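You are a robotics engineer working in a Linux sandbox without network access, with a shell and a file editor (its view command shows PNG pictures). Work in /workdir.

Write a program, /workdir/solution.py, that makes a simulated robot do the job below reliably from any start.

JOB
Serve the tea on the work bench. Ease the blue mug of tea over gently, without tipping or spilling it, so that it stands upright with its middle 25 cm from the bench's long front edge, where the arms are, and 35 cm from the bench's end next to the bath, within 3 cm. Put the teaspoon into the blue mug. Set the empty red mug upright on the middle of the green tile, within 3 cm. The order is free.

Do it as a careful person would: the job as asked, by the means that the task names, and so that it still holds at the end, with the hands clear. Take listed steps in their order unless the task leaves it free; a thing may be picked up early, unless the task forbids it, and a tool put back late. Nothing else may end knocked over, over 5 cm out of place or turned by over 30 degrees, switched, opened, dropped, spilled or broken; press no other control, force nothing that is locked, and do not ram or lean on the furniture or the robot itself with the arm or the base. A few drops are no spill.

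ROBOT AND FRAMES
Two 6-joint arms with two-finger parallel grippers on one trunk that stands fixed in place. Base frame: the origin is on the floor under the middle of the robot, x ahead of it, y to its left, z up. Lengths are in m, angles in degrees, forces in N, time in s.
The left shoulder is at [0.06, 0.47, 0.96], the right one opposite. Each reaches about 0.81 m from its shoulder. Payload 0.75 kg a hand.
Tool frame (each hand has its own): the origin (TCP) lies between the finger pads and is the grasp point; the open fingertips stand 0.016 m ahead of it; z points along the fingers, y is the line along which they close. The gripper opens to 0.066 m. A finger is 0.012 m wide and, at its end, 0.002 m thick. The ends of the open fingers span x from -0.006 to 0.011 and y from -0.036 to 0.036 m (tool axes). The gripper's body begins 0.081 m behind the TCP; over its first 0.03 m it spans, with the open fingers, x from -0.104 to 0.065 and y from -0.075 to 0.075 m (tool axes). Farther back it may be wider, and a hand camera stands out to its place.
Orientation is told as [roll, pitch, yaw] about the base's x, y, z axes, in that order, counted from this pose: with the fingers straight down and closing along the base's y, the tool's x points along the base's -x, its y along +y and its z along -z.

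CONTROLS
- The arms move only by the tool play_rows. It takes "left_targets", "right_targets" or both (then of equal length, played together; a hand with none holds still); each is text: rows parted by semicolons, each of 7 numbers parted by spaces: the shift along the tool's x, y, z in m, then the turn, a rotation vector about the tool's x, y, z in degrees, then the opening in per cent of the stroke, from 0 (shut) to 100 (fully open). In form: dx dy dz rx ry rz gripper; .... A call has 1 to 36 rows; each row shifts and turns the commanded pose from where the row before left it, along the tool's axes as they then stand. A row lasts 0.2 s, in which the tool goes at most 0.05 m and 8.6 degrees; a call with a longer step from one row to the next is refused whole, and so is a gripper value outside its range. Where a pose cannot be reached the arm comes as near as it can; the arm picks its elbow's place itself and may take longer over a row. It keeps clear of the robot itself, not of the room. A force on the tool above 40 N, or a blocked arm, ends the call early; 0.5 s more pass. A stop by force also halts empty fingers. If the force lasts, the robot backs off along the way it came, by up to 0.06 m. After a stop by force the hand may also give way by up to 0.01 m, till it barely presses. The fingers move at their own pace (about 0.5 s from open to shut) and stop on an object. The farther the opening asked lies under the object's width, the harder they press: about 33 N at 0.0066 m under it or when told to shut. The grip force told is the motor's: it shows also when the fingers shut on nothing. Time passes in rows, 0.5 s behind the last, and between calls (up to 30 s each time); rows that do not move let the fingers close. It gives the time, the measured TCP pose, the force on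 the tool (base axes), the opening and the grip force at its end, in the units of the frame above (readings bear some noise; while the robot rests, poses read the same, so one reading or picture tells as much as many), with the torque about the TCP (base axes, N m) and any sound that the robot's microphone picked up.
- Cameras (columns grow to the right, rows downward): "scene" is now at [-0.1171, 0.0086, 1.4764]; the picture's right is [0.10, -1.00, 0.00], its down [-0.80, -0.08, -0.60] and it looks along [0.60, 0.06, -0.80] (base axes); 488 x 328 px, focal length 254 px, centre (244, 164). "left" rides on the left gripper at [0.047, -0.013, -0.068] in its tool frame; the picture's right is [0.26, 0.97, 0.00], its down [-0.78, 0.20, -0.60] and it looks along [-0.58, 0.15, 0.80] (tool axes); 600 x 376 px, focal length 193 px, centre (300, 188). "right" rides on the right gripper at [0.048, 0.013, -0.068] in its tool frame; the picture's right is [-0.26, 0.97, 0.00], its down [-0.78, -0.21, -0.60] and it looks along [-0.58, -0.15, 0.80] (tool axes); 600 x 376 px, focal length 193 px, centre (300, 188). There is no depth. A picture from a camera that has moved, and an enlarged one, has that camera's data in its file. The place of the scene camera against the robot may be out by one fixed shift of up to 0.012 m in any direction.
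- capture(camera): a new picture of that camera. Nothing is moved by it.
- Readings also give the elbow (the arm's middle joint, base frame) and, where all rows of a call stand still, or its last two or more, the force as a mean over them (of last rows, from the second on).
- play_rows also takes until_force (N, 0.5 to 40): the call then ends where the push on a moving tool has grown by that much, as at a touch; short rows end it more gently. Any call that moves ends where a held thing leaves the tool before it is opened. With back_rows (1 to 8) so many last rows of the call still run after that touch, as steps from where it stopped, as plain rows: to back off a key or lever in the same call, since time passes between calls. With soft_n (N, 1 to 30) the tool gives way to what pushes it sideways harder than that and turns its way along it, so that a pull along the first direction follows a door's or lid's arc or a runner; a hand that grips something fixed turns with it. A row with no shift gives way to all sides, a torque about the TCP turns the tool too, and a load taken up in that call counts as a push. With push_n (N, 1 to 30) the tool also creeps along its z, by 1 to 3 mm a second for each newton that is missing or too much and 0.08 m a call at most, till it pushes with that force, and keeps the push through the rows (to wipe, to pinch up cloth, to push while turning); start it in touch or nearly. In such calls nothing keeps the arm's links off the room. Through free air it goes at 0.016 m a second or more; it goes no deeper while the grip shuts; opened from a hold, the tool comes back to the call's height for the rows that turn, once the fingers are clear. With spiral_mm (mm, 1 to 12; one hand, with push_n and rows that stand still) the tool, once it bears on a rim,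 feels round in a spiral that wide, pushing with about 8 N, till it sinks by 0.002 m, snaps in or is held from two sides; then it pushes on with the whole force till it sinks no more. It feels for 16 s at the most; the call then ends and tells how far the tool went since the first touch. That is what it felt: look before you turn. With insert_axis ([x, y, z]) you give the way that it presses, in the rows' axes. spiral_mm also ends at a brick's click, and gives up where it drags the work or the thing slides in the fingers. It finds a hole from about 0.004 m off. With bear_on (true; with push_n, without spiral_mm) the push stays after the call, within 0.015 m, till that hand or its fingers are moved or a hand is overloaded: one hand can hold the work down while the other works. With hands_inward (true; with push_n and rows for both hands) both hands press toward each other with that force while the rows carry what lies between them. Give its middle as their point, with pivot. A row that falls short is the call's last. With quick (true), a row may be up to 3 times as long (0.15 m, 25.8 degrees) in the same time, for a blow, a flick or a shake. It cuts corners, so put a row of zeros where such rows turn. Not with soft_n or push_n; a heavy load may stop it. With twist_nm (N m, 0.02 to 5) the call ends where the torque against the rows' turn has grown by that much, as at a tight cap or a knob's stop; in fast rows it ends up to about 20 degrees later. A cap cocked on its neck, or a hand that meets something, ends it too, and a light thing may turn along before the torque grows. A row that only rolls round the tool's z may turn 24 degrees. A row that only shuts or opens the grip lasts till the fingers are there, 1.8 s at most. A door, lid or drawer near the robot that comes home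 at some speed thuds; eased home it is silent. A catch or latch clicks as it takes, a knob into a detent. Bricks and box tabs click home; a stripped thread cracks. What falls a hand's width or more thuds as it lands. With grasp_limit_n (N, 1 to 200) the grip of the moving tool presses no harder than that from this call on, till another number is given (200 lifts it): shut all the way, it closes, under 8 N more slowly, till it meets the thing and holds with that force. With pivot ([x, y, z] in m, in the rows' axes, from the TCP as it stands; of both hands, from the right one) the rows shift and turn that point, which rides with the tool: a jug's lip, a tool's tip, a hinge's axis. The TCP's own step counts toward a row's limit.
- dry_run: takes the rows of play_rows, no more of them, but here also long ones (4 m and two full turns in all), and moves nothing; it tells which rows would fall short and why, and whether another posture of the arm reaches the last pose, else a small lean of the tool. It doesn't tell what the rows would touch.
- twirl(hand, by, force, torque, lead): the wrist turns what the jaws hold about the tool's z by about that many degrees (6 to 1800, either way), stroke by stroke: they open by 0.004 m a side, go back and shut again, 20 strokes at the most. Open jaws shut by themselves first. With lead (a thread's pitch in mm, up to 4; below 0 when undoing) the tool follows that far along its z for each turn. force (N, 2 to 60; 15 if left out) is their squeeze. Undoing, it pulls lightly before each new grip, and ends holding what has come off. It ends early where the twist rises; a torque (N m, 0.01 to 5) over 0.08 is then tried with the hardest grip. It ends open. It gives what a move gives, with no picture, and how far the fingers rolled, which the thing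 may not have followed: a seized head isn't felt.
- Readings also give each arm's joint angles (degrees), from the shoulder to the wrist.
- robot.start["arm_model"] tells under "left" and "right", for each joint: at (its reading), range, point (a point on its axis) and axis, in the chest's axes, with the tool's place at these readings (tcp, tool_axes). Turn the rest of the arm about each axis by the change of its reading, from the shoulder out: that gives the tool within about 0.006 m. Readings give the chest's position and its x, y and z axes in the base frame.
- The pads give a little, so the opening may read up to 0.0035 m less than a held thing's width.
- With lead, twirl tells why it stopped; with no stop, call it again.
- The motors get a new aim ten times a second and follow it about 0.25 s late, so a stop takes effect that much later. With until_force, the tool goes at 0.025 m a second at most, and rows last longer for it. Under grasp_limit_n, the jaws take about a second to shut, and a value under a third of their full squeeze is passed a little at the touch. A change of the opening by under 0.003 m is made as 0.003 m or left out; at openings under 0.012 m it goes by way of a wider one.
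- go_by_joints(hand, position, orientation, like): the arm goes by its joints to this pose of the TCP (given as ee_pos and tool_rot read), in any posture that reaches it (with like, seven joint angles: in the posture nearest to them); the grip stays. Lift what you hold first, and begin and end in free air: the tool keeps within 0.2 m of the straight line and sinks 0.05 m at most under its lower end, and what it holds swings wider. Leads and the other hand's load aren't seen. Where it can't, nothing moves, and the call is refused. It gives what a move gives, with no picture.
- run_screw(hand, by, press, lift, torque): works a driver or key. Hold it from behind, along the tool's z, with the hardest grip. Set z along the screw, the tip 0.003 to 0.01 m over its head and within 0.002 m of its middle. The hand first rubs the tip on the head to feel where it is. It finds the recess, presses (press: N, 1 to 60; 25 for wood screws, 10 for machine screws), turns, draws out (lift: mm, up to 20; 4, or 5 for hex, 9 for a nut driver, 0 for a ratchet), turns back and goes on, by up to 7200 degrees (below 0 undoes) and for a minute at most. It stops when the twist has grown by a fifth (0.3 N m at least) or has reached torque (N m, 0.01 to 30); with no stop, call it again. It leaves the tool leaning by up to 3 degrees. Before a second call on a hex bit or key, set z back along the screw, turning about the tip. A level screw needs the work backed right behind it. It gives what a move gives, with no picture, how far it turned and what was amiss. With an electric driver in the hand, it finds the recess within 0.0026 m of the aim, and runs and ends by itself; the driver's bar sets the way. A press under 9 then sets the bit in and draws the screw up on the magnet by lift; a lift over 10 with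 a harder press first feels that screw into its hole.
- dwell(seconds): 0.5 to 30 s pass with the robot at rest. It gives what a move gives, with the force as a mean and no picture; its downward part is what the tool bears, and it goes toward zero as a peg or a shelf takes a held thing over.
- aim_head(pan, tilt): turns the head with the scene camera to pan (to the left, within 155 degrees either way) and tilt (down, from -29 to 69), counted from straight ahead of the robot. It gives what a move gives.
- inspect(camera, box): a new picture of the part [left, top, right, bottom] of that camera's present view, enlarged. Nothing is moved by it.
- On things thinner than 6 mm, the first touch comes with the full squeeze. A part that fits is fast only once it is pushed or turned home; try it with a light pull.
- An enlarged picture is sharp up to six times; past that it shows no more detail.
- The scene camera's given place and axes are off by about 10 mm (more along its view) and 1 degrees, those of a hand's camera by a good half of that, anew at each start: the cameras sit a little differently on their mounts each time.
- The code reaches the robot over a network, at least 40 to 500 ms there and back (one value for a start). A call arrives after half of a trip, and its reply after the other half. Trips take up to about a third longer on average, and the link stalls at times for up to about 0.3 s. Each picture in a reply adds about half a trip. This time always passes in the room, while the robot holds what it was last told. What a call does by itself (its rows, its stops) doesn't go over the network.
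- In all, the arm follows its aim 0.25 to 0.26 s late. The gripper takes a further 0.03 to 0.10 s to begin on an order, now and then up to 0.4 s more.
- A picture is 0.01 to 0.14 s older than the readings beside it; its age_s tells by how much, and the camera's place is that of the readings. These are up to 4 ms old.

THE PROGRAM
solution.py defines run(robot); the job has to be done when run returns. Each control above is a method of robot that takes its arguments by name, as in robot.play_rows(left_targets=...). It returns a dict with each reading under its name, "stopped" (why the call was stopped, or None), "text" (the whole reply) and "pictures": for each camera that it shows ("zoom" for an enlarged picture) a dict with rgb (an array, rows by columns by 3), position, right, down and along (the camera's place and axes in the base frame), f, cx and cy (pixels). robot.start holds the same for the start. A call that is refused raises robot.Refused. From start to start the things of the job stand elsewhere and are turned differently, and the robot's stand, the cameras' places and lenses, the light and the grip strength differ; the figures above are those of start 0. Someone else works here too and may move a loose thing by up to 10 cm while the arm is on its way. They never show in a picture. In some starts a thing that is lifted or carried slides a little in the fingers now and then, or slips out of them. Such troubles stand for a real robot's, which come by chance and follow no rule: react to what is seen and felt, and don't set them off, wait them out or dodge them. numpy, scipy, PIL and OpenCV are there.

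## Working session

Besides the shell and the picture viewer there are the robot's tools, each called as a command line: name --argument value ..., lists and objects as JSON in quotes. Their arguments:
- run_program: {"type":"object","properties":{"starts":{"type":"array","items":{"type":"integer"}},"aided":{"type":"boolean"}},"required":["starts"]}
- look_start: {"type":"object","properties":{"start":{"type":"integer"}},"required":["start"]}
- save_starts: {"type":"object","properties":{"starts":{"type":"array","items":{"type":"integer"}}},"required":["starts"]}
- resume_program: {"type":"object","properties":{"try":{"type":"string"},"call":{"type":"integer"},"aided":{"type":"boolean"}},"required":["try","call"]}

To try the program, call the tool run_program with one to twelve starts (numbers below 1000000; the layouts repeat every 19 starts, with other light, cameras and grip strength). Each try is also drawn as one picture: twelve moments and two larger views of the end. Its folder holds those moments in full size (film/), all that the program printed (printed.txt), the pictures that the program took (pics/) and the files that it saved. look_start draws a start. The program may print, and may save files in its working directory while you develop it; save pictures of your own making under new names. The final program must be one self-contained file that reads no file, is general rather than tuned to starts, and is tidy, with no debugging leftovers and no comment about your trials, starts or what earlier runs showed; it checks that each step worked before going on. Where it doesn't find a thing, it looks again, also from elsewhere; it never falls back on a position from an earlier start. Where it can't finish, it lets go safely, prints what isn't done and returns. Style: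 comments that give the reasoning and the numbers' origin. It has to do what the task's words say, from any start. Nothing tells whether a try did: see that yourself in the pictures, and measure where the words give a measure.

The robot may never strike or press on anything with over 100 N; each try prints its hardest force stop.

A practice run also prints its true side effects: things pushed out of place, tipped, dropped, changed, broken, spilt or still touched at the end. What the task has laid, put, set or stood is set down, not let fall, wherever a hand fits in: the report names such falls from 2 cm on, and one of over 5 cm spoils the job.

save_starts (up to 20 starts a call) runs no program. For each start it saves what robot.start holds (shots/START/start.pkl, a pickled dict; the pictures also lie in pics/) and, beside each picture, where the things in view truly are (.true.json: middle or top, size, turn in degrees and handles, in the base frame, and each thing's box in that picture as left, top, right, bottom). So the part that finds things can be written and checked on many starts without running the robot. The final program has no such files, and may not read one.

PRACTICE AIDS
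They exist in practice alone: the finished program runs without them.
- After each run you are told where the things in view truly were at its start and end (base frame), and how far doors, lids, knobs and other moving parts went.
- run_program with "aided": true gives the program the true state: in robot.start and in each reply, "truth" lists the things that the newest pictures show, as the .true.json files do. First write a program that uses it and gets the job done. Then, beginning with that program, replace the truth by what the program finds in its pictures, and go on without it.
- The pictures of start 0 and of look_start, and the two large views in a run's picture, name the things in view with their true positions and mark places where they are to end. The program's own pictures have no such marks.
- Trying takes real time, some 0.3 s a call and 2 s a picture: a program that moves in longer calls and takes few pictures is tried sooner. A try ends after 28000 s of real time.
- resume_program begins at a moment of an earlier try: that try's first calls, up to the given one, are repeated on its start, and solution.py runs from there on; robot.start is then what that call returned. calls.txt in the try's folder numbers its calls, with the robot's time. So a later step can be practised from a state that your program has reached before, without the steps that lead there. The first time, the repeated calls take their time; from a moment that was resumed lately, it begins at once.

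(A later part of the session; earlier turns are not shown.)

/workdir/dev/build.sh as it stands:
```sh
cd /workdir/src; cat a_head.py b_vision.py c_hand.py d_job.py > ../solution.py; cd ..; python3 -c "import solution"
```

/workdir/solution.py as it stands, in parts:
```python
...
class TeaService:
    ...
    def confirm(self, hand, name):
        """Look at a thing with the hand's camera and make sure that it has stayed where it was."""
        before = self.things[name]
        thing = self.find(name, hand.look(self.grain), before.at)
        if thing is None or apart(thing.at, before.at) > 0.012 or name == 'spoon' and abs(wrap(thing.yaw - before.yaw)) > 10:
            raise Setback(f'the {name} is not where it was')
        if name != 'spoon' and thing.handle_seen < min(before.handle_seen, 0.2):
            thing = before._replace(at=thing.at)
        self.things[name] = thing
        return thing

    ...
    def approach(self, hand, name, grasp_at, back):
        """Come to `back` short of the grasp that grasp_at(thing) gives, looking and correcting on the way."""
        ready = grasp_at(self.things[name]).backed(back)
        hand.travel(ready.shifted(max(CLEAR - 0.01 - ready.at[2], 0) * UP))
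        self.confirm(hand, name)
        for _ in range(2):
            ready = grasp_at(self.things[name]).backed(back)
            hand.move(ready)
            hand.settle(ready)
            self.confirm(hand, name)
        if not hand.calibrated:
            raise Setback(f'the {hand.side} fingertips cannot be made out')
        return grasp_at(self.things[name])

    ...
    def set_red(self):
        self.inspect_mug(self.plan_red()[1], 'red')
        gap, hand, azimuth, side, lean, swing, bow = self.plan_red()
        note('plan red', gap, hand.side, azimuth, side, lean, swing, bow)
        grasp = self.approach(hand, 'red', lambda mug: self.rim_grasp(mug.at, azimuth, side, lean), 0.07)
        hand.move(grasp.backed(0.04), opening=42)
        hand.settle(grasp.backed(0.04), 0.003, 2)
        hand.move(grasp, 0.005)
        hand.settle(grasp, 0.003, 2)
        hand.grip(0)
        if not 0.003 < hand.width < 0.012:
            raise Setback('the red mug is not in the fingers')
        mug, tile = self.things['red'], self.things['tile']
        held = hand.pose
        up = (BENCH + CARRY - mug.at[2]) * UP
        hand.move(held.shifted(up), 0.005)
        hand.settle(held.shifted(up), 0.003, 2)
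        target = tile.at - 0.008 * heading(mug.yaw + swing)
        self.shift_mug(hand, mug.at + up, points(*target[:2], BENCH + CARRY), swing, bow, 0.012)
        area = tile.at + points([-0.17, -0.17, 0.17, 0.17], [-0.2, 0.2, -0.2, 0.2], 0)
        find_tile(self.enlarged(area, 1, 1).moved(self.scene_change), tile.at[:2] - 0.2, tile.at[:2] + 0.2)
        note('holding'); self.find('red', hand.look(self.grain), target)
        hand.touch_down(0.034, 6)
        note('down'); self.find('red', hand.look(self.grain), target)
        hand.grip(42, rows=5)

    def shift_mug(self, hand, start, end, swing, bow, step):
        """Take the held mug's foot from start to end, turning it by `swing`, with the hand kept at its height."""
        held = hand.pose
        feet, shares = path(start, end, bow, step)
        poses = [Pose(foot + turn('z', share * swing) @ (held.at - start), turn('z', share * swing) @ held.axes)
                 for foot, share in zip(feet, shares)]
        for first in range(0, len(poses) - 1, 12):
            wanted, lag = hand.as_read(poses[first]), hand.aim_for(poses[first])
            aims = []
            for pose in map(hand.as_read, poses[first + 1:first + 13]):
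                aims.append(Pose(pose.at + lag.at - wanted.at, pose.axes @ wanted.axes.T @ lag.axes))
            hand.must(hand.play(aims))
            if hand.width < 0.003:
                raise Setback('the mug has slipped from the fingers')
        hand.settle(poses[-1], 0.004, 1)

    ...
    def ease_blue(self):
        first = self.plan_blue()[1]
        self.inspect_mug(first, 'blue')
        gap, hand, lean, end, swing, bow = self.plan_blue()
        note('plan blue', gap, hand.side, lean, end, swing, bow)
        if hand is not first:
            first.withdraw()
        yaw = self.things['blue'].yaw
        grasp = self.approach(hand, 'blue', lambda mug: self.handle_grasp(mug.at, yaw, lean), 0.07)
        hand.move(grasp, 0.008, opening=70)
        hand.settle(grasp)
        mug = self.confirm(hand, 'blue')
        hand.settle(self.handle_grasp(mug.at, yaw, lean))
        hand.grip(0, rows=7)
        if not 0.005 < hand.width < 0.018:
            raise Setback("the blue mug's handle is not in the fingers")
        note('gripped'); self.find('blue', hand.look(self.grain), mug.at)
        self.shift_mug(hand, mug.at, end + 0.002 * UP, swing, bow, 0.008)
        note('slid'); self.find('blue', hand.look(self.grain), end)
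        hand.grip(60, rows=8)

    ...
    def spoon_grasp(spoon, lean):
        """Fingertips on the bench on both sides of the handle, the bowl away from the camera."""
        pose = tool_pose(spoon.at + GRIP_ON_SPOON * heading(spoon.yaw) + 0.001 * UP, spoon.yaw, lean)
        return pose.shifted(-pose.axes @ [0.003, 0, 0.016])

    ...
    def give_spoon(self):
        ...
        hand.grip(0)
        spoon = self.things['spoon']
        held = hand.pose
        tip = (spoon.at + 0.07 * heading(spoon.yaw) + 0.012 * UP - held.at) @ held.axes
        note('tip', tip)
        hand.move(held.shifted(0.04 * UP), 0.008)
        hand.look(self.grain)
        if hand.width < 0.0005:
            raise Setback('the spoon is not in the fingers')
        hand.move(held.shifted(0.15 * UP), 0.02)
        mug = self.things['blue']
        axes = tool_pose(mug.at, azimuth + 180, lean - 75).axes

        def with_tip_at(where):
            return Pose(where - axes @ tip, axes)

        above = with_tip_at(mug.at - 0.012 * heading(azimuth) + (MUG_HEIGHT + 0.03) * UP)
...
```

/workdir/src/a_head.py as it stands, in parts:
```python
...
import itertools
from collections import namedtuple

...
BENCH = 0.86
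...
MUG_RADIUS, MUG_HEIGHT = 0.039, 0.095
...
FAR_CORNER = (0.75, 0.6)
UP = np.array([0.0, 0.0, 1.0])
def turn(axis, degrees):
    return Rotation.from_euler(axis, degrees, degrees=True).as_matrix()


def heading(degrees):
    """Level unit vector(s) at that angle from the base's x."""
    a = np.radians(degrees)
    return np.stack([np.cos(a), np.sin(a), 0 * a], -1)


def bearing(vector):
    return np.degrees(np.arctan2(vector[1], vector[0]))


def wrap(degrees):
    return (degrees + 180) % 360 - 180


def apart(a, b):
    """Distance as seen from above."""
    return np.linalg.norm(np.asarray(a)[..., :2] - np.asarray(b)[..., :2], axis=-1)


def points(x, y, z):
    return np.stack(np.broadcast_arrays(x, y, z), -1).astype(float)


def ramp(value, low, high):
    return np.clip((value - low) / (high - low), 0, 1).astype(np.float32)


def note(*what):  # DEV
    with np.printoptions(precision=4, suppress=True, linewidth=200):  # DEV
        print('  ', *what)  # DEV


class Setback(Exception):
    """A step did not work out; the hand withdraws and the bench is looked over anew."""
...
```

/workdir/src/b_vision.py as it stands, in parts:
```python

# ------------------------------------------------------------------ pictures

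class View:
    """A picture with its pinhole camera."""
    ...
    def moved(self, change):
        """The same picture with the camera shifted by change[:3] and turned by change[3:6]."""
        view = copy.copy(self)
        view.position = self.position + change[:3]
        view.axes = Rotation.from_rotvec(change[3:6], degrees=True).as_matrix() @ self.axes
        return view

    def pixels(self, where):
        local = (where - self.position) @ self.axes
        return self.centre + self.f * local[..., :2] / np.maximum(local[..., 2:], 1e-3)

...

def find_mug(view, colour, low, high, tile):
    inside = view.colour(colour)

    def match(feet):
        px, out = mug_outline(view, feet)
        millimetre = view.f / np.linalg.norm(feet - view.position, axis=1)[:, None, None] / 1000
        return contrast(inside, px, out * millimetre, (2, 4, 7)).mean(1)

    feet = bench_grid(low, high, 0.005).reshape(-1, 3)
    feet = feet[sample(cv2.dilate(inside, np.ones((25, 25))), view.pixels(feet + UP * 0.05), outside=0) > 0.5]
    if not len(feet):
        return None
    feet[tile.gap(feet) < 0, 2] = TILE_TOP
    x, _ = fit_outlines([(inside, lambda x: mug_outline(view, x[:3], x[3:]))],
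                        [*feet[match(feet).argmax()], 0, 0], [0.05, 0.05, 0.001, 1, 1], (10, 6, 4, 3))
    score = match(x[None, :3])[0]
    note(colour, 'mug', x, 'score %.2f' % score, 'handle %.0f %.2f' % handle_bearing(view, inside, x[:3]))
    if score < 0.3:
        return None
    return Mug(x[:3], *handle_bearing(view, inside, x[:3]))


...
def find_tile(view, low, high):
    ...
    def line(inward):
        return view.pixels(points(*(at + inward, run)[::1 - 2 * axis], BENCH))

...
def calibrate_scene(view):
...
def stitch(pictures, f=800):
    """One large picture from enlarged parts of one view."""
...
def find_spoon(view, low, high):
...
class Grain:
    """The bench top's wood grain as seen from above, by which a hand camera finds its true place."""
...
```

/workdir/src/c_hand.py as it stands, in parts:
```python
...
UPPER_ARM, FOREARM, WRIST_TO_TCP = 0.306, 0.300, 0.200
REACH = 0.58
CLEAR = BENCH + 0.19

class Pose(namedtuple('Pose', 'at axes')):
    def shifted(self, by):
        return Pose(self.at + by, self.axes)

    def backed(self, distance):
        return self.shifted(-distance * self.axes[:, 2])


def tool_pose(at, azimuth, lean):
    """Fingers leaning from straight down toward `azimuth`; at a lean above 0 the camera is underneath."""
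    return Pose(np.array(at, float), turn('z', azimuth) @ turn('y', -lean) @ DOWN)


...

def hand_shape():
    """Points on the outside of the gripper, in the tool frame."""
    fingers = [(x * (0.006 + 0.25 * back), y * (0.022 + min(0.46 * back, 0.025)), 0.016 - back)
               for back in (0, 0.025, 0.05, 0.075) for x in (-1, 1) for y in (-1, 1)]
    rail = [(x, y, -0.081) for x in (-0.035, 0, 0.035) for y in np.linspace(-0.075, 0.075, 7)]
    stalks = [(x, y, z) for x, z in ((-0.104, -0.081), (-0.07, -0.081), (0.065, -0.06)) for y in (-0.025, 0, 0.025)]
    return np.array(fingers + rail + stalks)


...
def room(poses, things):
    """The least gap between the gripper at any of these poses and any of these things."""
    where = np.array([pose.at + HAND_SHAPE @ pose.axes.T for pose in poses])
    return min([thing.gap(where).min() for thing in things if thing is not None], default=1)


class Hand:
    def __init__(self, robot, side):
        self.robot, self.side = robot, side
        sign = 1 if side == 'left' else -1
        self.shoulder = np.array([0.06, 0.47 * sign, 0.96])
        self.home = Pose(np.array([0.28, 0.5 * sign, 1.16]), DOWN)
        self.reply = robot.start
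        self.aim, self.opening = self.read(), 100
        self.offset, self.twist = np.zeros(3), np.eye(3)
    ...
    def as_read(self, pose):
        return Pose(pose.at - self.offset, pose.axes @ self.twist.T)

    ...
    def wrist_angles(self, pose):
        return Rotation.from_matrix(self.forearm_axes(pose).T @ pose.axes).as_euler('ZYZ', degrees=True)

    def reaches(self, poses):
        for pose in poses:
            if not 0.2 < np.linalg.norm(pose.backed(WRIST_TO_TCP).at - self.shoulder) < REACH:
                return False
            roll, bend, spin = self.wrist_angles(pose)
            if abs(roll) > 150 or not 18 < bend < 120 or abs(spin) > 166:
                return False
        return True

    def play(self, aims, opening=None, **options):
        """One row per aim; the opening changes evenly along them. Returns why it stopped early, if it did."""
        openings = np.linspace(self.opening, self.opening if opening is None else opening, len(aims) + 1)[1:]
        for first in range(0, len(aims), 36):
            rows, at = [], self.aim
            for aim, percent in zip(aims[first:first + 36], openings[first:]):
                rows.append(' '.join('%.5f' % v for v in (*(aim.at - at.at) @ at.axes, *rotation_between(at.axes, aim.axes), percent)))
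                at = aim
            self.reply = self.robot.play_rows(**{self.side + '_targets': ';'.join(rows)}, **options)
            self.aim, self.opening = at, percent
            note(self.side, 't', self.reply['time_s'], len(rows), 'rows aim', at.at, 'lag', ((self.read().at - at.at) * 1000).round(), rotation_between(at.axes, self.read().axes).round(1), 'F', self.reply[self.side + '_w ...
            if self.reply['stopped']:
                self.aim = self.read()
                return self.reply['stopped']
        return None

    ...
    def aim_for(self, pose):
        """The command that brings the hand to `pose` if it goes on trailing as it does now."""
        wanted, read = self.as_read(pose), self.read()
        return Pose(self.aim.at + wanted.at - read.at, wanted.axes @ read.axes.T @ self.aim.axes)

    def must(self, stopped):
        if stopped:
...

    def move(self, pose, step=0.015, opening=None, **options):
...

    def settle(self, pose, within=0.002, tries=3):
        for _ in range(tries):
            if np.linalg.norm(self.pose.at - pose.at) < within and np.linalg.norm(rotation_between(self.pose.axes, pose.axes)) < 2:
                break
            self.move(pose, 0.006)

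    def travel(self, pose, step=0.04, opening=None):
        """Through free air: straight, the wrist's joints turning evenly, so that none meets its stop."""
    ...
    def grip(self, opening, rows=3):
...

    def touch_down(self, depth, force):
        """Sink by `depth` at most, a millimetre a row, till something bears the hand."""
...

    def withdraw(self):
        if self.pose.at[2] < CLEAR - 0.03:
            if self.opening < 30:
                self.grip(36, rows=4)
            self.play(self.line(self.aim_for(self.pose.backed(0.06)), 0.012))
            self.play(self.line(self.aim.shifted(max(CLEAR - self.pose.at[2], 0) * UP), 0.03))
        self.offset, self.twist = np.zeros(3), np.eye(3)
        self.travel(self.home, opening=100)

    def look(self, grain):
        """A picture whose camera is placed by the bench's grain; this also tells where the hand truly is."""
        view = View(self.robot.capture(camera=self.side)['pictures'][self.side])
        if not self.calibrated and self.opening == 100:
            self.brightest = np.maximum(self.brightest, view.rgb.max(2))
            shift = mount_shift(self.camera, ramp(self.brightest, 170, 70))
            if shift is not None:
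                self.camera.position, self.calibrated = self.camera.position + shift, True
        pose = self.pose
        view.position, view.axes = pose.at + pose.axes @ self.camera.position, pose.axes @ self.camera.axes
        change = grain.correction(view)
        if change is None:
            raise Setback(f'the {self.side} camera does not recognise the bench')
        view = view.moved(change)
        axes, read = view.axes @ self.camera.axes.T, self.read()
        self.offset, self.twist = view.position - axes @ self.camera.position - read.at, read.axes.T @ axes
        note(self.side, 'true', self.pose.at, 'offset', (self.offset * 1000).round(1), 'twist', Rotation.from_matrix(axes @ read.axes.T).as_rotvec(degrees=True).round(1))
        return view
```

```bash
cd /workdir/src; python3 - <<'E'
s=open('c_hand.py').read()
a=s.index('def hand_shape'); b=s.index('class Hand')
s=s[:a]+'''def room(poses, opening, things):
    """The least gap between the gripper at any of these poses and any of these things."""
    half = STROKE * opening / 200 + 0.002
    fingers = [(0.003 + x * (0.006 + 0.25 * back), y * (half + min(0.46 * back, 0.025)), 0.016 - back)
               for back in (0, 0.025, 0.05, 0.075) for x in (-1, 1) for y in (-1, 1)]
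    rail = [(x, y, -0.081) for x in (-0.035, 0, 0.035) for y in np.linspace(-0.075, 0.075, 7)]
    stalks = [(x, y, z) for x, z in ((-0.104, -0.081), (-0.07, -0.081), (0.065, -0.06)) for y in (-0.025, 0, 0.025)]
    where = np.array([pose.at + np.array(fingers + rail + stalks) @ pose.axes.T for pose in poses])
    return min([thing.gap(where).min() for thing in things], default=1)


'''+s[b:]
s=s.replace("REACH = 0.58\n","REACH = 0.585\nSTROKE = 0.066\n")
a=s.index('    def reaches'); b=s.index('    def play')
s=s[:a]+'''    def stretch(self, pose):
        return np.linalg.norm(self.as_read(pose).backed(WRIST_TO_TCP).at - self.shoulder)

    def reaches(self, poses):
        for pose in poses:
            if not 0.2 < self.stretch(pose) < REACH:
                return False
            roll, bend, spin = self.wrist_angles(self.as_read(pose))
            if abs(roll) > 150 or not 18 < bend < 120 or abs(spin) > 168:
                return False
        return True

    def raised(self, pose):
        """The pose lifted clear of all things, and drawn in toward the shoulder if it is out of reach there."""
        pose = pose.shifted(max(CLEAR - pose.at[2], 0) * UP)
        while self.stretch(pose) > REACH:
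            pose = pose.shifted(-0.005 * heading(self.azimuth(pose.backed(WRIST_TO_TCP).at)))
        return pose

'''+s[b:]
s=s.replace('''            if self.reply['stopped']:
                self.aim = self.read()
                return self.reply['stopped']
''','''            if np.linalg.norm(self.read().at - at.at) > 0.025: note(self.reply['text'][:500])  # DEV
            stopped, read = self.reply['stopped'], self.read()
            if stopped and "row's line" in stopped:
                self.aim = min(aims, key=lambda aim: np.linalg.norm(aim.at - read.at))
            elif stopped or np.linalg.norm(read.at - at.at) > 0.035:
                self.aim = read
            if stopped:
                return stopped
''')
s=s.replace("def settle(self, pose, within=0.002, tries=3):","def settle(self, pose, within=0.0035, tries=2):").replace("axes)) < 2:","axes)) < 3:")
a=s.index('    def withdraw'); b=s.index('    def look')
s=s[:a]+'''    def withdraw(self):
        if self.pose.at[2] < CLEAR - 0.02:
            if self.opening < 30:
                self.grip(36, rows=4)
            self.play(self.line(self.as_read(self.pose.backed(0.065)), 0.012))
            self.play(self.line(self.as_read(self.raised(self.pose)), 0.03))
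        self.twist = np.eye(3)
        self.travel(self.home.shifted(self.offset), opening=100)

'''+s[b:]
open('c_hand.py','w').write(s)
s=open('b_vision.py').read()
s=s.replace("def find_mug(view, colour, low, high, tile):","def find_mug(view, colour, low, high, tile, least):").replace("if score < 0.3:","if score < least:")
open('b_vision.py','w').write(s)
E
cat > d_job.py <<'E'


# ------------------------------------------------------------------ the job

GRIP_ON_SPOON = -0.022
CARRY = 0.024

MugPlan = namedtuple('MugPlan', 'cost gap hand grasp end swing bow')
SpoonPlan = namedtuple('SpoonPlan', 'cost gap grasp')


def middle(mug):
    return mug.at + 0.008 * heading(mug.yaw)


def path(a, b, bow, step):
    """Points at most `step` apart from a to b, bowed sideways, starting and ending slowly; and their shares of the way."""
    count = int(1.5 * (apart(a, b) + 2 * abs(bow)) / step) + 3
    share = (1 - np.cos(np.linspace(0, np.pi, count))) / 2
    side = heading(bearing(b - a) + 90)
    return a + share[:, None] * (b - a) + (4 * bow * share * (1 - share))[:, None] * side, share


def carried(grasp, start, end, swing, bow, step):
    """The mug's foot and the hand's pose along a path over which the mug turns by `swing`."""
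    feet, shares = path(start, end, bow, step)
    turns = [turn('z', share * swing) for share in shares]
    return feet, [Pose(foot + t @ (grasp.at - start), t @ grasp.axes) for foot, t in zip(feet, turns)]


def rim_grasp(azimuth, side, lean, mug):
    at = mug.at + 0.037 * heading(azimuth + 90 * side) + 0.082 * UP + 0.00012 * lean * heading(azimuth)
    return tool_pose(at, azimuth, lean)


def handle_grasp(yaw, lean, mug):
    return tool_pose(mug.at + 0.068 * heading(yaw) + 0.067 * UP, yaw + 180, lean)


def spoon_grasp(skew, lean, spoon):
    """Fingertips on the bench on both sides of the handle, the bowl away from the camera."""
    pose = tool_pose(spoon.at + GRIP_ON_SPOON * heading(spoon.yaw) + 0.001 * UP, spoon.yaw + skew, lean)
    return pose.shifted(-pose.axes @ [0.003, 0, 0.016])


def cheapest(plans):
    return min((plan for plan in plans if plan.gap > 0.004), key=lambda plan: plan.cost, default=None)


def tightness(gap):
    return 3000 * max(0.022 - gap, 0)


class TeaService:
    def __init__(self, robot):
        self.robot = robot
        self.left, self.right = self.hands = Hand(robot, 'left'), Hand(robot, 'right')
        self.things = {}
        self.spoon_given = False

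    # -- looking

    def enlarged(self, area, columns, rows, f):
        size = np.array(self.wide.rgb.shape[1::-1])
        px = np.clip(self.wide.pixels(area), 0, size)
        low, high = px.min(0), px.max(0)
        xs, ys = np.linspace(low[0], high[0], columns + 1), np.linspace(low[1], high[1], rows + 1)
        boxes = [[int(xs[i]), int(ys[j]), int(np.ceil(xs[i + 1])), int(np.ceil(ys[j + 1]))] for i in range(columns) for j in range(rows)]
        return stitch([self.robot.inspect(camera='scene', box=box)['pictures']['zoom'] for box in boxes], f)

    def overview(self):
        return View(self.enlarged(points([0.14, 0.14, 0.85, 0.85], [-0.6, 0.6, -0.6, 0.6], BENCH), 3, 2, 800))

    def close_up(self, where, half):
        corners = where + np.array(list(itertools.product((-half, half), (-half, half), (0, 0.1))))
        return View(self.enlarged(corners, 1, 1, 800)).moved(self.scene_change)

    def learn_bench(self):
        for pan, tilt in ((0, 48), (-8, 44), (8, 52)):
            self.robot.aim_head(pan=pan, tilt=tilt)
            self.wide = View(self.robot.capture(camera='scene')['pictures']['scene'])
            view = self.overview()
            found = calibrate_scene(view)
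            if found:
                self.scene_change, self.corner = found
                self.goal = points(*(self.corner + [0.25, 0.35]), BENCH)
                return view.moved(self.scene_change)
        return None

    def find(self, name, view, near=None):
        low, high = (self.corner, FAR_CORNER) if near is None else (near[:2] - 0.12, near[:2] + 0.12)
        if name == 'tile':
            return find_tile(view, low, high)
        if name == 'spoon':
            return find_spoon(view, np.maximum(low, self.corner), np.minimum(high, (0.65, 0.35)))
        return find_mug(view, name, low, high, self.things['tile'], 0.35 if near is None else 0.2)

    def survey(self, view):
        self.grain = Grain(view, self.corner, (0.85, 0.65))
        for name in ('tile', 'red', 'blue', 'spoon'):
            self.things[name] = self.find(name, view)

    def others(self, *names):
        return [thing for name, thing in self.things.items() if name not in names and thing is not None]

    def confirm(self, hand, name):
        """Look at a thing with the hand's camera and make sure that it has stayed where it was."""
        before = self.things[name]
        thing = self.find(name, hand.look(self.grain), before.at)
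        if thing is None or apart(thing.at, before.at) > 0.012 or name == 'spoon' and abs(wrap(thing.yaw - before.yaw)) > 10:
            raise Setback(f'the {name} is not where it was')
        if name != 'spoon' and thing.handle_seen < min(before.handle_seen, 0.2):
            thing = before._replace(at=thing.at)
        self.things[name] = thing
        return thing

    def inspect_mug(self, name, plan, planner):
        """Look steeply down on a mug, from where its handle shows, and plan anew."""
        for _ in self.hands:
            hand, at = plan.hand, self.things[name].at
            azimuth = hand.azimuth(at)
            for height, lean, back in ((0.21, 10, 0.08), (0.19, 20, 0.08), (0.19, 30, 0.09)):
                pose = tool_pose(at + height * UP - back * heading(azimuth), azimuth, lean)
                if hand.reaches([pose]):
                    break
            hand.travel(hand.raised(pose))
            self.confirm(hand, name)
            plan = planner()
            if plan and plan.hand is hand:
                note('PLAN', name, hand.side, plan.grasp.args, 'gap %.3f' % plan.gap, plan[4:])
                return plan
            if not plan:
                break
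            hand.withdraw()
        raise Setback(f'no way to take the {name} mug')

    def approach(self, hand, name, grasp_at, back, opening):
        """Come to `back` short of the grasp that grasp_at(thing) gives, looking and correcting on the way."""
        hand.travel(hand.raised(grasp_at(self.things[name]).backed(back)))
        if name == 'spoon':
            self.confirm(hand, name)
        else:
            hand.look(self.grain)
        if not hand.calibrated:
            raise Setback(f'the {hand.side} fingertips cannot be made out')
        for distance in (back + 0.015, back):
            hand.move(grasp_at(self.things[name]).backed(distance), opening=opening)
            self.confirm(hand, name)
        return grasp_at(self.things[name])

    def shift_mug(self, hand, start, end, swing, bow, step):
        """Take the held mug's foot from start to end, turning it by `swing`, with the hand kept at its height."""
        _, poses = carried(hand.pose, start, end, swing, bow, step)
        for first in range(0, len(poses) - 1, 7):
            wanted, aim = hand.as_read(poses[first]), hand.aim_for(poses[first])
            hand.must(hand.play([Pose(pose.at + aim.at - wanted.at, pose.axes @ wanted.axes.T @ aim.axes)
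                                 for pose in map(hand.as_read, poses[first + 1:first + 8])]))
            if hand.width < 0.003:
                raise Setback('the mug has slipped from the fingers')

    # -- the red mug

    def plan_red(self):
        mug, tile, blue = (self.things[name] for name in ('red', 'tile', 'blue'))
        plans = []
        for hand, lean, side, skew in itertools.product(self.hands, (15, 25, 35), (1, -1), (0, 25, -25, 50, -50)):
            azimuth = hand.azimuth(mug.at) + skew
            swing = wrap(hand.azimuth(tile.at) - hand.azimuth(mug.at))
            end = tile.at - 0.008 * heading(mug.yaw + swing)
            grasp_at = partial(rim_grasp, azimuth, side, lean)
            grasp = grasp_at(mug)
            last = carried(grasp, mug.at, end, swing, 0, 1)[1][-1]
            if abs(wrap(azimuth + 90 * side - mug.yaw)) < 55 or not hand.reaches([grasp.backed(0.085), last.backed(0.06), last.shifted(0.02 * UP)]):
                continue
            for bow in (0, 0.05, -0.05, 0.1, -0.1):
                feet, poses = carried(grasp, mug.at, end, swing, bow, 0.04)
                gap = min(room(poses, 42, [blue]), (blue.gap(feet) - MUG_RADIUS).min())
                cost = lean + abs(skew) / 3 + 200 * abs(bow) + 300 * max(hand.stretch(grasp), hand.stretch(last), 0.53) + tightness(gap)
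                plans.append(MugPlan(cost, gap, hand, grasp_at, end, swing, bow))
        return cheapest(plans)

    def set_red(self, plan):
        plan = self.inspect_mug('red', plan, self.plan_red)
        hand = plan.hand
        grasp = self.approach(hand, 'red', plan.grasp, 0.07, 100)
        hand.move(grasp.backed(0.045), opening=42)
        hand.settle(grasp.backed(0.045), 0.005, 1)
        hand.move(grasp, 0.006)
        hand.settle(grasp)
        hand.grip(0)
        if not 0.003 < hand.width < 0.012:
            raise Setback('the red mug is not in the fingers')
        mug, tile = self.things['red'], self.things['tile']
        up = (BENCH + CARRY - mug.at[2]) * UP
        lifted = hand.pose.shifted(up)
        hand.move(lifted, 0.005)
        hand.settle(lifted, 0.003)
        self.shift_mug(hand, mug.at + up, points(*plan.end[:2], BENCH + CARRY), plan.swing, plan.bow, 0.012)
        self.find('tile', self.close_up(tile.at, 0.17), tile.at)
        note('holding'); self.find('red', hand.look(self.grain), plan.end)
        low = Pose(points(*hand.pose.at[:2], lifted.at[2] - CARRY + 0.007 + 0.008), hand.pose.axes)
        hand.move(low, 0.004)
        hand.settle(low, 0.003, 1)
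        hand.touch_down(0.016, 7)
        note('down'); self.find('red', hand.look(self.grain), plan.end)
        hand.grip(42, rows=5)

    # -- the blue mug

    def plan_blue(self, target):
        mug, things, plans = self.things['blue'], self.others('blue'), []
        for hand, part, lean, swing in itertools.product(self.hands, (1, 0.6, 0.3), (40, 30), (0, 15, -15, 30, -30, 45, -45, 60, -60)):
            end = mug.at + part * (target - 0.008 * heading(mug.yaw + swing) - mug.at)
            grasp_at = partial(handle_grasp, mug.yaw, lean)
            grasp = grasp_at(mug)
            last = carried(grasp, mug.at, end, swing, 0, 1)[1][-1]
            if not hand.reaches([grasp, grasp.backed(0.085), last, last.backed(0.06)]):
                continue
            for bow in (0, 0.02, -0.02, 0.05, -0.05, 0.1, -0.1):
                feet, poses = carried(grasp, mug.at, end, swing, bow, 0.03)
                start = 0.02 * ramp(apart(feet, mug.at), 0.03, 0)
                gap = min(room(poses, 40, things), room([grasp.backed(0.07)], 100, things),
                          *((thing.gap(feet) - MUG_RADIUS + start).min() for thing in things))
                cost = (150 * (1 - part) + abs(swing) * (0.3 if part == 1 else 2) - lean + 300 * abs(bow)
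                        + 300 * max(hand.stretch(grasp), hand.stretch(last), 0.53) + tightness(gap))
                plans.append(MugPlan(cost, gap, hand, grasp_at, end, swing, bow))
                if not tightness(gap):
                    break
        return cheapest(plans)

    def ease_blue(self, plan, target):
        plan = self.inspect_mug('blue', plan, partial(self.plan_blue, target))
        hand = plan.hand
        grasp = self.approach(hand, 'blue', plan.grasp, 0.07, 100)
        hand.move(grasp, 0.008, opening=60)
        mug = self.confirm(hand, 'blue')
        hand.settle(plan.grasp(mug))
        hand.grip(0, rows=7)
        if not 0.005 < hand.width < 0.018:
            raise Setback("the blue mug's handle is not in the fingers")
        note('gripped'); self.find('blue', hand.look(self.grain), mug.at)
        self.shift_mug(hand, mug.at, plan.end + 0.001 * UP, plan.swing, plan.bow, 0.008)
        note('slid'); self.find('blue', hand.look(self.grain), plan.end)
        hand.grip(60, rows=8)

    # -- the spoon

    def dip_azimuth(self, mug):
        hand, things = self.right, self.others('spoon', 'blue')
        for skew in (35, 45, 25, 60, -35, -50):
            azimuth = hand.azimuth(mug.at) + skew
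            pose = tool_pose(mug.at + 0.11 * UP + 0.01 * heading(azimuth), azimuth + 180, -65)
            if hand.reaches([pose, pose.shifted(0.11 * UP)]) and room([pose], 30, things) > 0.015:
                return azimuth
        return None

    def plan_spoon(self, mug):
        spoon, things, plans = self.things['spoon'], [mug, self.things['red']], []
        for lean, skew in itertools.product((5, 15), (0, 8, -8, 16, -16)):
            grasp_at = partial(spoon_grasp, skew, lean)
            grasp = grasp_at(spoon)
            if self.right.reaches([grasp, grasp.backed(0.065)]):
                gap = min(room([grasp], 38, things), room([grasp.backed(0.05)], 60, things))
                plans.append(SpoonPlan(lean + 3 * abs(skew) + tightness(gap), gap, grasp_at))
        return None if self.dip_azimuth(mug) is None else cheapest(plans)

    def give_spoon(self, plan):
        hand = self.right
        note('PLAN spoon', plan.gap, plan.grasp.args)
        grasp = self.approach(hand, 'spoon', plan.grasp, 0.05, 60)
        hand.move(grasp.shifted(0.018 * UP), 0.008, opening=38)
        note('low'); hand.look(self.grain)
        hand.move(grasp.shifted(0.007 * UP), 0.003)
        hand.touch_down(0.018, 7)
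        note('touched'); hand.look(self.grain)
        hand.grip(0)
        spoon, held = self.things['spoon'], hand.pose
        tip = (spoon.at + 0.07 * heading(spoon.yaw) + 0.012 * UP - held.at) @ held.axes
        note('tip', tip)
        hand.move(held.shifted(0.04 * UP), 0.008)
        self.robot.capture(camera='right')
        if hand.width < 0.0005:
            raise Setback('the spoon is not in the fingers')
        hand.move(held.shifted(0.16 * UP), 0.02)
        mug = self.things['blue']
        azimuth = self.dip_azimuth(mug)
        axes = tool_pose(mug.at, azimuth + 180, plan.grasp.args[1] - 75).axes

        def tip_over(mug, height):
            return Pose(mug.at - 0.012 * heading(azimuth) + height * UP - axes @ tip, axes)

        hand.travel(tip_over(mug, MUG_HEIGHT + 0.035).shifted(-0.04 * heading(azimuth)), 0.03)
        hand.look(self.grain)
        mug = self.find('blue', self.close_up(mug.at, 0.14), mug.at)
        hand.move(tip_over(mug, MUG_HEIGHT + 0.012), 0.01)
        note('above'); hand.look(self.grain)
        hand.settle(tip_over(mug, MUG_HEIGHT + 0.012))
        self.find('blue', self.close_up(mug.at + 0.05 * UP, 0.08), mug.at)
        note('tip at', hand.pose.at + hand.pose.axes @ tip - mug.at)
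        hand.move(tip_over(mug, 0.05), 0.008)
        hand.move(tip_over(mug, 0.012), 0.005)
        note('inside'); hand.look(self.grain)
        note('tip at', hand.pose.at + hand.pose.axes @ tip - mug.at)
        self.close_up(mug.at + 0.05 * UP, 0.08)
        hand.grip(30, rows=4)
        self.close_up(mug.at + 0.05 * UP, 0.08)
        self.spoon_given = True

    # -- the order of the work

    def next_step(self):
        red, blue, tile, spoon = (self.things[name] for name in ('red', 'blue', 'tile', 'spoon'))
        if apart(middle(red), tile.at) > 0.018 and (plan := self.plan_red()):
            return partial(self.set_red, plan)
        to_goal = apart(middle(blue), self.goal) > 0.018 and self.plan_blue(self.goal)
        if spoon:
            now = self.plan_spoon(blue)
            later = to_goal and self.plan_spoon(blue._replace(at=self.goal, yaw=blue.yaw + to_goal.swing))
            if now and not (later and min(later.gap, to_goal.gap, 0.015) >= min(now.gap, 0.015)):
                return partial(self.give_spoon, now)
            if not later:
                for distance, side in itertools.product((0.05, 0.1), (0, 40, -40, 80, -80)):
                    aside = blue._replace(at=blue.at + distance * heading(bearing(blue.at - spoon.at) + side))
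                    if (then := self.plan_spoon(aside)) and then.gap > 0.012 and (plan := self.plan_blue(aside.at)):
                        return partial(self.ease_blue, plan, aside.at)
        return to_goal and partial(self.ease_blue, to_goal, self.goal)

    def serve(self):
        for hand in self.hands:
            hand.withdraw()
        view = self.learn_bench()
        for _ in range(10):
            self.survey(view)
            t = self.things
            step = self.next_step()
            print('STATE: red off %.3f blue off %.3f' % (apart(middle(t['red']), t['tile'].at), apart(middle(t['blue']), self.goal)), step and step.func.__name__)
            if not step:
                break
            try:
                step()
            except Setback as trouble:
                print('SETBACK', trouble)
            for hand in self.hands:
                if np.linalg.norm(hand.aim.at - hand.home.at) > 0.01:
                    hand.withdraw()
            view = self.overview().moved(self.scene_change)
        self.close_up(self.things['blue'].at + 0.02 * UP, 0.08)


def run(robot):
    TeaService(robot).serve()
E
sed -i 's/^from collections import namedtuple/from collections import namedtuple\nfrom functools import partial/' a_head.py; sh ../dev/build.sh
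```

```text
(no output)
```

run_program --starts '[0,1,5]'

```text
start 0: the program ran to its end; ended at 190 s after 133 calls; force stops 0; side effects: none; picture: runs/009_start0/film.png
truly, at the start (base frame, m): mug middle [0.42, 0.102, 0.907], turned 180.0 degrees; work bench top [0.59, 0.42, 0.86], turned -180.0 degrees; teaspoon middle [0.258, -0.154, 0.867], turned 45.0 degrees; mug middle [0.351, 0.42, 0.907], turned 180.0 degrees; wall tile middle [0.52, 0.25, 0.863], turned -180.0 degrees; roller wheel middle [0.485, -0.28, 0.881], turned to 0.0 degrees (shut 0.0, open 360.0)
truly, at the end (base frame, m): mug middle [0.447, -0.074, 0.907], turned 151.0 degrees; work bench top [0.59, 0.42, 0.86], turned -180.0 degrees; teaspoon middle [0.467, -0.066, 0.928], turned -104.0 degrees; mug middle [0.509, 0.258, 0.914], turned 157.0 degrees; wall tile middle [0.52, 0.25, 0.863], turned 180.0 degrees; levelling wedge middle [0.56, 0.545, 0.868], turned -180.0 degrees; roller wheel middle [0.485, -0.28, 0.881], turned to 0.0 degrees (shut 0.0, open 360.0); carpenter's pencil middle [0.58, 0.59, 0.863], turned -180.0 degrees; stud finder middle [0.55, 0.69, 0.874], turned -90.0 degrees
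truly, parts that move: roller wheel turns from 0 (shut) to 360 (open) degrees: 0 at the start, 0 to 0 on the way, 0 at the end; stud finder button slides from 0 (shut) to 3 (open) mm: -0 at the start, -0 to -0 on the way, -0 at the end; damp meter button slides from 0 (shut) to 3 (open) mm: -0 at the start, -0 to -0 on the way, -0 at the end; sealant gun trigger turns from 0 (shut) to 19 (open) degrees: -0 at the start, -0 to -0 on the way, -0 at the end; laser measure button slides from 0 (shut) to 3 (open) mm: -0 at the start, -0 to -0 on the way, -0 at the end; board screw 4 slides from 0 (shut) to 20 (open) mm: 0 at the start, 0 to 0 on the way, 0 at the end; board screw 3 slides from 0 (shut) to 20 (open) mm: 0 at the start, 0 to 0 on the way, 0 at the end; sprayer pump slides from 0 (shut) to 55 (open) mm: -0 at the start, -0 to -0 on the way, -0 at the end
  0.8769] lag [ 1. -1.  0.] [0.4 0.5 0.2] F [2.1, 1.8, 0.3] w 0.0067 
   tip [-0.0921  0.0022  0.0095]
   right t 150.2 6 rows aim [ 0.2384 -0.1676  0.9169] lag [-1. -5. -9.] [1.  2.  0.4] F [-0.9, -0.3, -10.1] w 0.0067 
   right t 152.9 7 rows aim [ 0.2401 -0.1639  1.0467] lag [  1.  -0. -11.] [1.1 2.1 0. ] F [0.3, 0.3, -9.6] w 0.0067 
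   right t 159.2 27 rows aim [ 0.4552 -0.1055  1.0825] lag [1. 0. 4.] [-0.  -0.3 -0.9] F [2.9, 0.2, 5.1] w 0.0067 
   grain 164 of 166
   right true [ 0.4513 -0.0832  1.0863] offset [-4.5 22.2 -0.1] twist [ 0.3 -0.6  1.6]
   blue mug [ 0.4581 -0.061   0.8598  0.851   0.5514] score 0.68 handle 174 -0.01
   right t 162.5 5 rows aim [ 0.4615 -0.0724  1.0528] lag [-0. -3. -2.] [ 0.2 -1.2  0.4] F [-11.9, -9.3, -0.9] w 0.0067 
   above
   grain 172 of 179
   right true [ 0.4571 -0.0529  1.0503] offset [-4.3 22.8 -0.6] twist [ 0.3 -0.7  1.7]
   right t 164.8 2 rows aim [ 0.462  -0.0698  1.0591] lag [ 0. -3. -6.] [ 0.2 -1.3  0.7] F [-11.5, -8.3, -2.1] w 0.0067 
   right t 165.9 1 rows aim [ 0.4618 -0.0704  1.0631] lag [ 1. -1. -7.] [ 0.2 -1.2  0.8] F [-10.7, -6.9, -3.1] w 0.0067 
   blue mug [ 0.4577 -0.0612  0.8599  0.7873  0.5409] score 0.67 handle 174 -0.01
   tip at [-0.0008 -0.0105  0.1053]
   right t 168.6 7 rows aim [ 0.4607 -0.0717  1.0077] lag [ 2. -0.  4.] [ 0.  -0.4 -0.3] F [3.4, 1.7, 5.7] w 0.0067 
   right t 171.5 10 rows aim [ 0.4603 -0.0729  0.9577] lag [2. 1. 4.] [-0.  -0.2 -0.3] F [2.8, 2.9, 6.3] w 0.0067 
   inside
   grain 251 of 260
   right true [ 0.4585 -0.0501  0.9631] offset [-3.3 22.3  1.6] twist [ 0.8 -0.9  1.4]
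   tip at [-0.0008 -0.0106  0.0132]
   right t 175.3 4 rows aim [ 0.4603 -0.0729  0.9577] lag [1. 0. 3.] [ 0.  -0.3 -0.2] F [0.3, -0.2, 0.4] w 0.02 
   right t 176.5 2 rows aim [ 0.4603 -0.0729  0.9577] lag [1. 0. 3.] [-0.1 -0.3 -0.1] F [-0.9, -0.1, -0.4] w 0.02 
   right t 179.1 6 rows aim [ 0.4511 -0.1331  0.9823] lag [  3.   2. -13.] [ 0.3 -1.2  1. ] F [13.5, 7.4, -6.0] w 0.02 
   right t 180.5 3 rows aim [ 0.4541 -0.1312  1.0484] lag [  3.  -1. -18.] [ 0.4 -1.7  2.1] F [-0.9, 0.4, -9.2] w 0.02 
   right t 185.8 22 rows aim [ 0.28 -0.5   1.16] lag [ 4.  1. -4.] [-0.7  1.4  0.1] F [1.5, 1.4, -8.7] w 0.066 
   tile [ 0.5142  0.2706 -0.0536] score 0.66
   red mug [ 0.5221  0.2748  0.8668  0.9507 -0.1542] score 0.65 handle 160 0.30
   blue mug [ 0.4589 -0.0611  0.8597  0.7663  0.2719] score 0.71 handle 174 -0.01
   spoon [ 0.5853  0.187  -1.6497] score 0.29
STATE: red off 0.007 blue off 0.008 False

start 1: the program ran to its end; ended at 410 s after 242 calls; force stops 0; side effects: none; picture: runs/009_start1/film.png
truly, at the start (base frame, m): mug middle [0.467, -0.034, 0.907], turned 180.0 degrees; work bench top [0.64, 0.37, 0.86], turned -180.0 degrees; teaspoon middle [0.343, -0.249, 0.867], turned -177.0 degrees; mug middle [0.413, 0.313, 0.907], turned 180.0 degrees; wall tile middle [0.523, 0.157, 0.863], turned -1.0 degrees; roller wheel middle [0.535, -0.33, 0.881], turned to 0.0 degrees (shut 0.0, open 360.0)
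truly, at the end (base frame, m): mug middle [0.491, -0.119, 0.907], turned -146.0 degrees; work bench top [0.64, 0.37, 0.86], turned -180.0 degrees; teaspoon middle [0.343, -0.249, 0.867], turned -177.0 degrees; mug middle [0.513, 0.157, 0.914], turned 172.0 degrees; wall tile middle [0.523, 0.157, 0.863], turned -1.0 degrees; roller wheel middle [0.535, -0.33, 0.881], turned to 0.0 degrees (shut 0.0, open 360.0); levelling wedge middle [0.61, 0.495, 0.868], turned -180.0 degrees
truly, parts that move: roller wheel turns from 0 (shut) to 360 (open) degrees: 0 at the start, 0 to 0 on the way, 0 at the end; stud finder button slides from 0 (shut) to 3 (open) mm: -0 at the start, -0 to -0 on the way, -0 at the end; sealant gun trigger turns from 0 (shut) to 19 (open) degrees: -0 at the start, -0 to -0 on the way, -0 at the end
n [  0.3429  -0.2691 183.701 ] score 0.78
STATE: red off 0.005 blue off 0.013 give_spoon
   PLAN spoon 0.045914144780432986 (0, 5)
   right t 380.1 24 rows aim [ 0.3691 -0.2501  1.0511] lag [ -1. -10.   1.] [2.5 3.2 0.9] F [-12.6, -8.8, -6.3] w 0.0638 
   grain 238 of 243
   right true [ 0.366  -0.278   1.0506] offset [ -2.2 -17.9  -1.4] twist [ 1.6  0.2 -5.2]
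   spoon [  0.3447  -0.2691 183.3911] score 0.64
   right t 383.8 8 rows aim [ 0.3738 -0.2397  0.9425] lag [10. -1.  8.] [2.8 4.1 0.6] F [3.6, 1.8, 6.9] w 0.0391 
   grain 103 of 105
   right true [ 0.3827 -0.2582  0.9485] offset [ -1.1 -17.6  -1.8] twist [ 1.2  0.3 -5.5]
   spoon [  0.3441  -0.2686 183.5032] score 0.56
   right t 386.1 2 rows aim [ 0.3599 -0.2485  0.921 ] lag [12.  1.  3.] [2.5 3.6 0.5] F [6.1, 3.4, 5.5] w 0.0391 
   grain 58 of 60
   right true [ 0.3705 -0.2652  0.9225] offset [ -1.4 -17.6  -1.5] twist [ 1.1  0.3 -5.6]
   spoon [  0.343   -0.2683 182.9971] score 0.59
   right t 388.8 4 rows aim [ 0.3527 -0.2506  0.8937] lag [15.  2.  6.] [2.5 4.  0.3] F [3.4, 2.4, 7.7] w 0.0251 
   low
   grain 27 of 29
   right true [ 0.3656 -0.2663  0.8985] offset [ -1.6 -17.4  -1.5] twist [ 1.2 -0.1 -5.7]
   right t 391.6 5 rows aim [ 0.3505 -0.2516  0.8794] lag [15.  4.  6.] [2.4 4.2 0.3] F [2.9, 1.7, 7.4] w 0.0251 
   right t 395.4 19 rows aim [ 0.3505 -0.2516  0.8614] lag [15.  4. 15.] [2.4 4.3 0.3] F [1.1, 0.0, 0.8] w 0.0251 stopped in row 14 (right hand): the force on the tool changed by as much as was asked; the commanded pose now lies on the row's line, as far along as the tool got
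   touched
SETBACK the right camera does not recognise the bench
   right t 398.1 6 rows aim [ 0.3708 -0.2476  0.9407] lag [  8.   0. -10.] [1.6 2.5 0.3] F [-1.2, 0.0, -10.4] w 0.0251 
   right t 399.8 4 rows aim [ 0.3789 -0.2471  1.0515] lag [  2.  -4. -11.] [1.7 2.7 0.2] F [-0.6, 0.9, -9.3] w 0.0251 
   right t 405.6 24 rows aim [ 0.28 -0.5   1.16] lag [ -5. -11. -25.] [-3.6 -3.1  0.1] F [1.1, 0.5, -9.6] w 0.0642 
   time_s: 405.6
left_ee_pos: [0.2788, 0.5031, 1.1623]
left_tool_rot: [-1.1, -0.1, -0.3]
left_wrist_force: [0.5, 0.0, -0.3]
left_ft_torque: [0.02, -0.01, -0.01]
left_width: 0.0657
left_grip_force: 0.1
left_joint angles: [-9.6, -22.6, 0.0, 92.7, 1.2, 110.1, -9.5]
left_elbow: [-0.0001, 0.4601, 1.2601]
right_ee_pos: [0.2753, -0.5112, 1.1352]
right_tool_rot: [3.6, -3.1, -0.2]
right_wrist_force: [1.1, 0.5, -9.6]
right_ft_torque: [-0.19, -0.4, -0.01]
right_width: 0.0642
right_grip_force: 0.1
right_joint

start 5: the program ran to its end; ended at 337 s after 288 calls; force stops 0; side effects: none; picture: runs/009_start5/film.png
truly, at the start (base frame, m): mug middle [0.451, 0.101, 0.907], turned 180.0 degrees; work bench top [0.59, 0.42, 0.86], turned 180.0 degrees; teaspoon middle [0.456, -0.175, 0.867], turned 10.0 degrees; mug middle [0.356, 0.202, 0.907], turned 180.0 degrees; wall tile middle [0.52, 0.25, 0.863], turned 180.0 degrees; roller wheel middle [0.485, -0.28, 0.881], turned to 0.0 degrees (shut 0.0, open 360.0)
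truly, at the end (base frame, m): mug middle [0.44, -0.072, 0.907], turned 155.0 degrees; work bench top [0.59, 0.42, 0.86], turned 180.0 degrees; teaspoon middle [0.456, -0.175, 0.867], turned 10.0 degrees; mug middle [0.512, 0.239, 0.914], turned -156.0 degrees; wall tile middle [0.52, 0.25, 0.863], turned 180.0 degrees; levelling wedge middle [0.56, 0.545, 0.868], turned 180.0 degrees; roller wheel middle [0.485, -0.28, 0.881], turned to 0.0 degrees (shut 0.0, open 360.0); carpenter's pencil middle [0.58, 0.59, 0.863], turned 180.0 degrees; stud finder middle [0.55, 0.69, 0.874], turned -90.0 degrees
truly, parts that move: roller wheel turns from 0 (shut) to 360 (open) degrees: 0 at the start, 0 to 0 on the way, 0 at the end; stud finder button slides from 0 (shut) to 3 (open) mm: -0 at the start, -0 to -0 on the way, -0 at the end; board screw 4 slides from 0 (shut) to 20 (open) mm: 0 at the start, 0 to 0 on the way, 0 at the end; sealant gun trigger turns from 0 (shut) to 19 (open) degrees: -0 at the start, -0 to -0 on the way, -0 at the end; board screw 3 slides from 0 (shut) to 20 (open) mm: 0 at the start, 0 to 0 on the way, 0 at the end; board screw 2 slides from 0 (shut) to 20 (open) mm: 0 at the start, 0 to 0 on the way, 0 at the end
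ist [-0.3 -1.   0.9]
   blue mug [ 0.4753  0.115   0.8603 -0.2559  1.233 ] score 0.73 handle 6 -0.00
   left t 303.3 11 rows aim [0.3975 0.1038 0.9154] lag [-2.  1.  3.] [-0.7  2.1  0.1] F [-7.5, 11.0, 1.8] w 0.04 
   grain 140 of 150
   left true [0.4031 0.1174 0.9202] offset [ 7.6 12.3  1.6] twist [-0.3 -1.1  0.6]
   blue mug [ 0.4736  0.1147  0.8619 -0.1259 -0.0288] score 0.71 handle 12 -0.00
   left t 305.2 2 rows aim [0.4    0.1011 0.9242] lag [-1.  2. -2.] [-0.8  2.1  0.5] F [-5.8, 8.7, -2.1] w 0.04 
   left t 306.1 1 rows aim [0.3993 0.1006 0.9291] lag [ 0.  2. -4.] [-1.   2.1  0.6] F [-3.4, 7.0, -4.0] w 0.04 
   left t 308.9 7 rows aim [0.3993 0.1006 0.9291] lag [ 0.  1. -4.] [-1.1  2.1  0.5] F [-0.3, 1.5, 0.3] w 0.0135 
   left t 309.9 2 rows aim [0.3993 0.1006 0.9291] lag [ 0.  1. -4.] [-1.1  2.1  0.5] F [0.2, 1.6, 0.9] w 0.0135 
   gripped
   grain 167 of 174
   left true [0.4072 0.1149 0.9269] offset [ 7.8 13.   1.4] twist [-0.3 -1.1  0.6]
   blue mug [0.4735 0.116  0.8613 0.2877 0.866 ] score 0.47 handle 10 -0.00
   left t 312.8 7 rows aim [0.3981 0.0872 0.929 ] lag [1. 6. 1.] [-1.5  2.  -0.6] F [-7.4, 16.2, -1.4] w 0.0135 
   left t 314.9 7 rows aim [0.3945 0.0474 0.9245] lag [3. 5. 2.] [-1.   1.9 -1. ] F [-7.0, 15.7, -0.6] w 0.0135 
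   left t 317.0 7 rows aim [0.3919 0.0029 0.9232] lag [4. 6. 3.] [-0.7  2.1 -1.5] F [-7.7, 16.9, 0.6] w 0.0135 
   left t 319.1 7 rows aim [ 0.3903 -0.0359  0.9215] lag [7. 7. 4.] [-0.5  1.4 -1.3] F [-8.1, 18.6, 3.6] w 0.0135 
   left t 321.2 7 rows aim [ 0.388  -0.0544  0.9201] lag [6. 6. 6.] [-0.4  1.7 -1.2] F [-7.9, 19.7, 2.0] w 0.0135 
   left t 322.1 1 rows aim [ 0.3885 -0.0544  0.9184] lag [6. 5. 8.] [-0.1  1.6 -1.1] F [-2.4, 9.2, 6.6] w 0.0135 
   slid
   grain 171 of 185
   left true [ 0.4002 -0.0379  0.9267] offset [ 5.7 12.   0.3] twist [-0.1 -0.4  0.9]
   blue mug [ 0.461  -0.0652  0.8616  1.1366  0.2405] score 0.43 handle -14 -0.00
   left t 327.0 8 rows aim [ 0.3885 -0.0544  0.9184] lag [6. 4. 8.] [-0.1  1.5 -1.4] F [2.1, -3.0, 1.5] w 0.0397 
   left t 328.1 2 rows aim [ 0.3885 -0.0544  0.9184] lag [6. 4. 8.] [-0.1  1.5 -1.4] F [1.5, -3.8, 1.8] w 0.0397 
   left t 329.9 6 rows aim [ 0.3587 -0.0298  0.9764] lag [  6.  -0. -17.] [-0.6  3.   0.3] F [9.4, -18.2, -1.3] w 0.0397 
   left t 331.2 3 rows aim [ 0.3642 -0.0298  1.0497] lag [  4.  -1. -10.] [-0.1  2.5  0.1] F [-6.5, 12.2, -7.3] w 0.0397 
   left t 334.8 14 rows aim [0.28 0.5  1.16] lag [6. 0. 0.] [ 0.   2.  -0.1] F [-5.3, -1.0, -9.0] w 0.0637
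```

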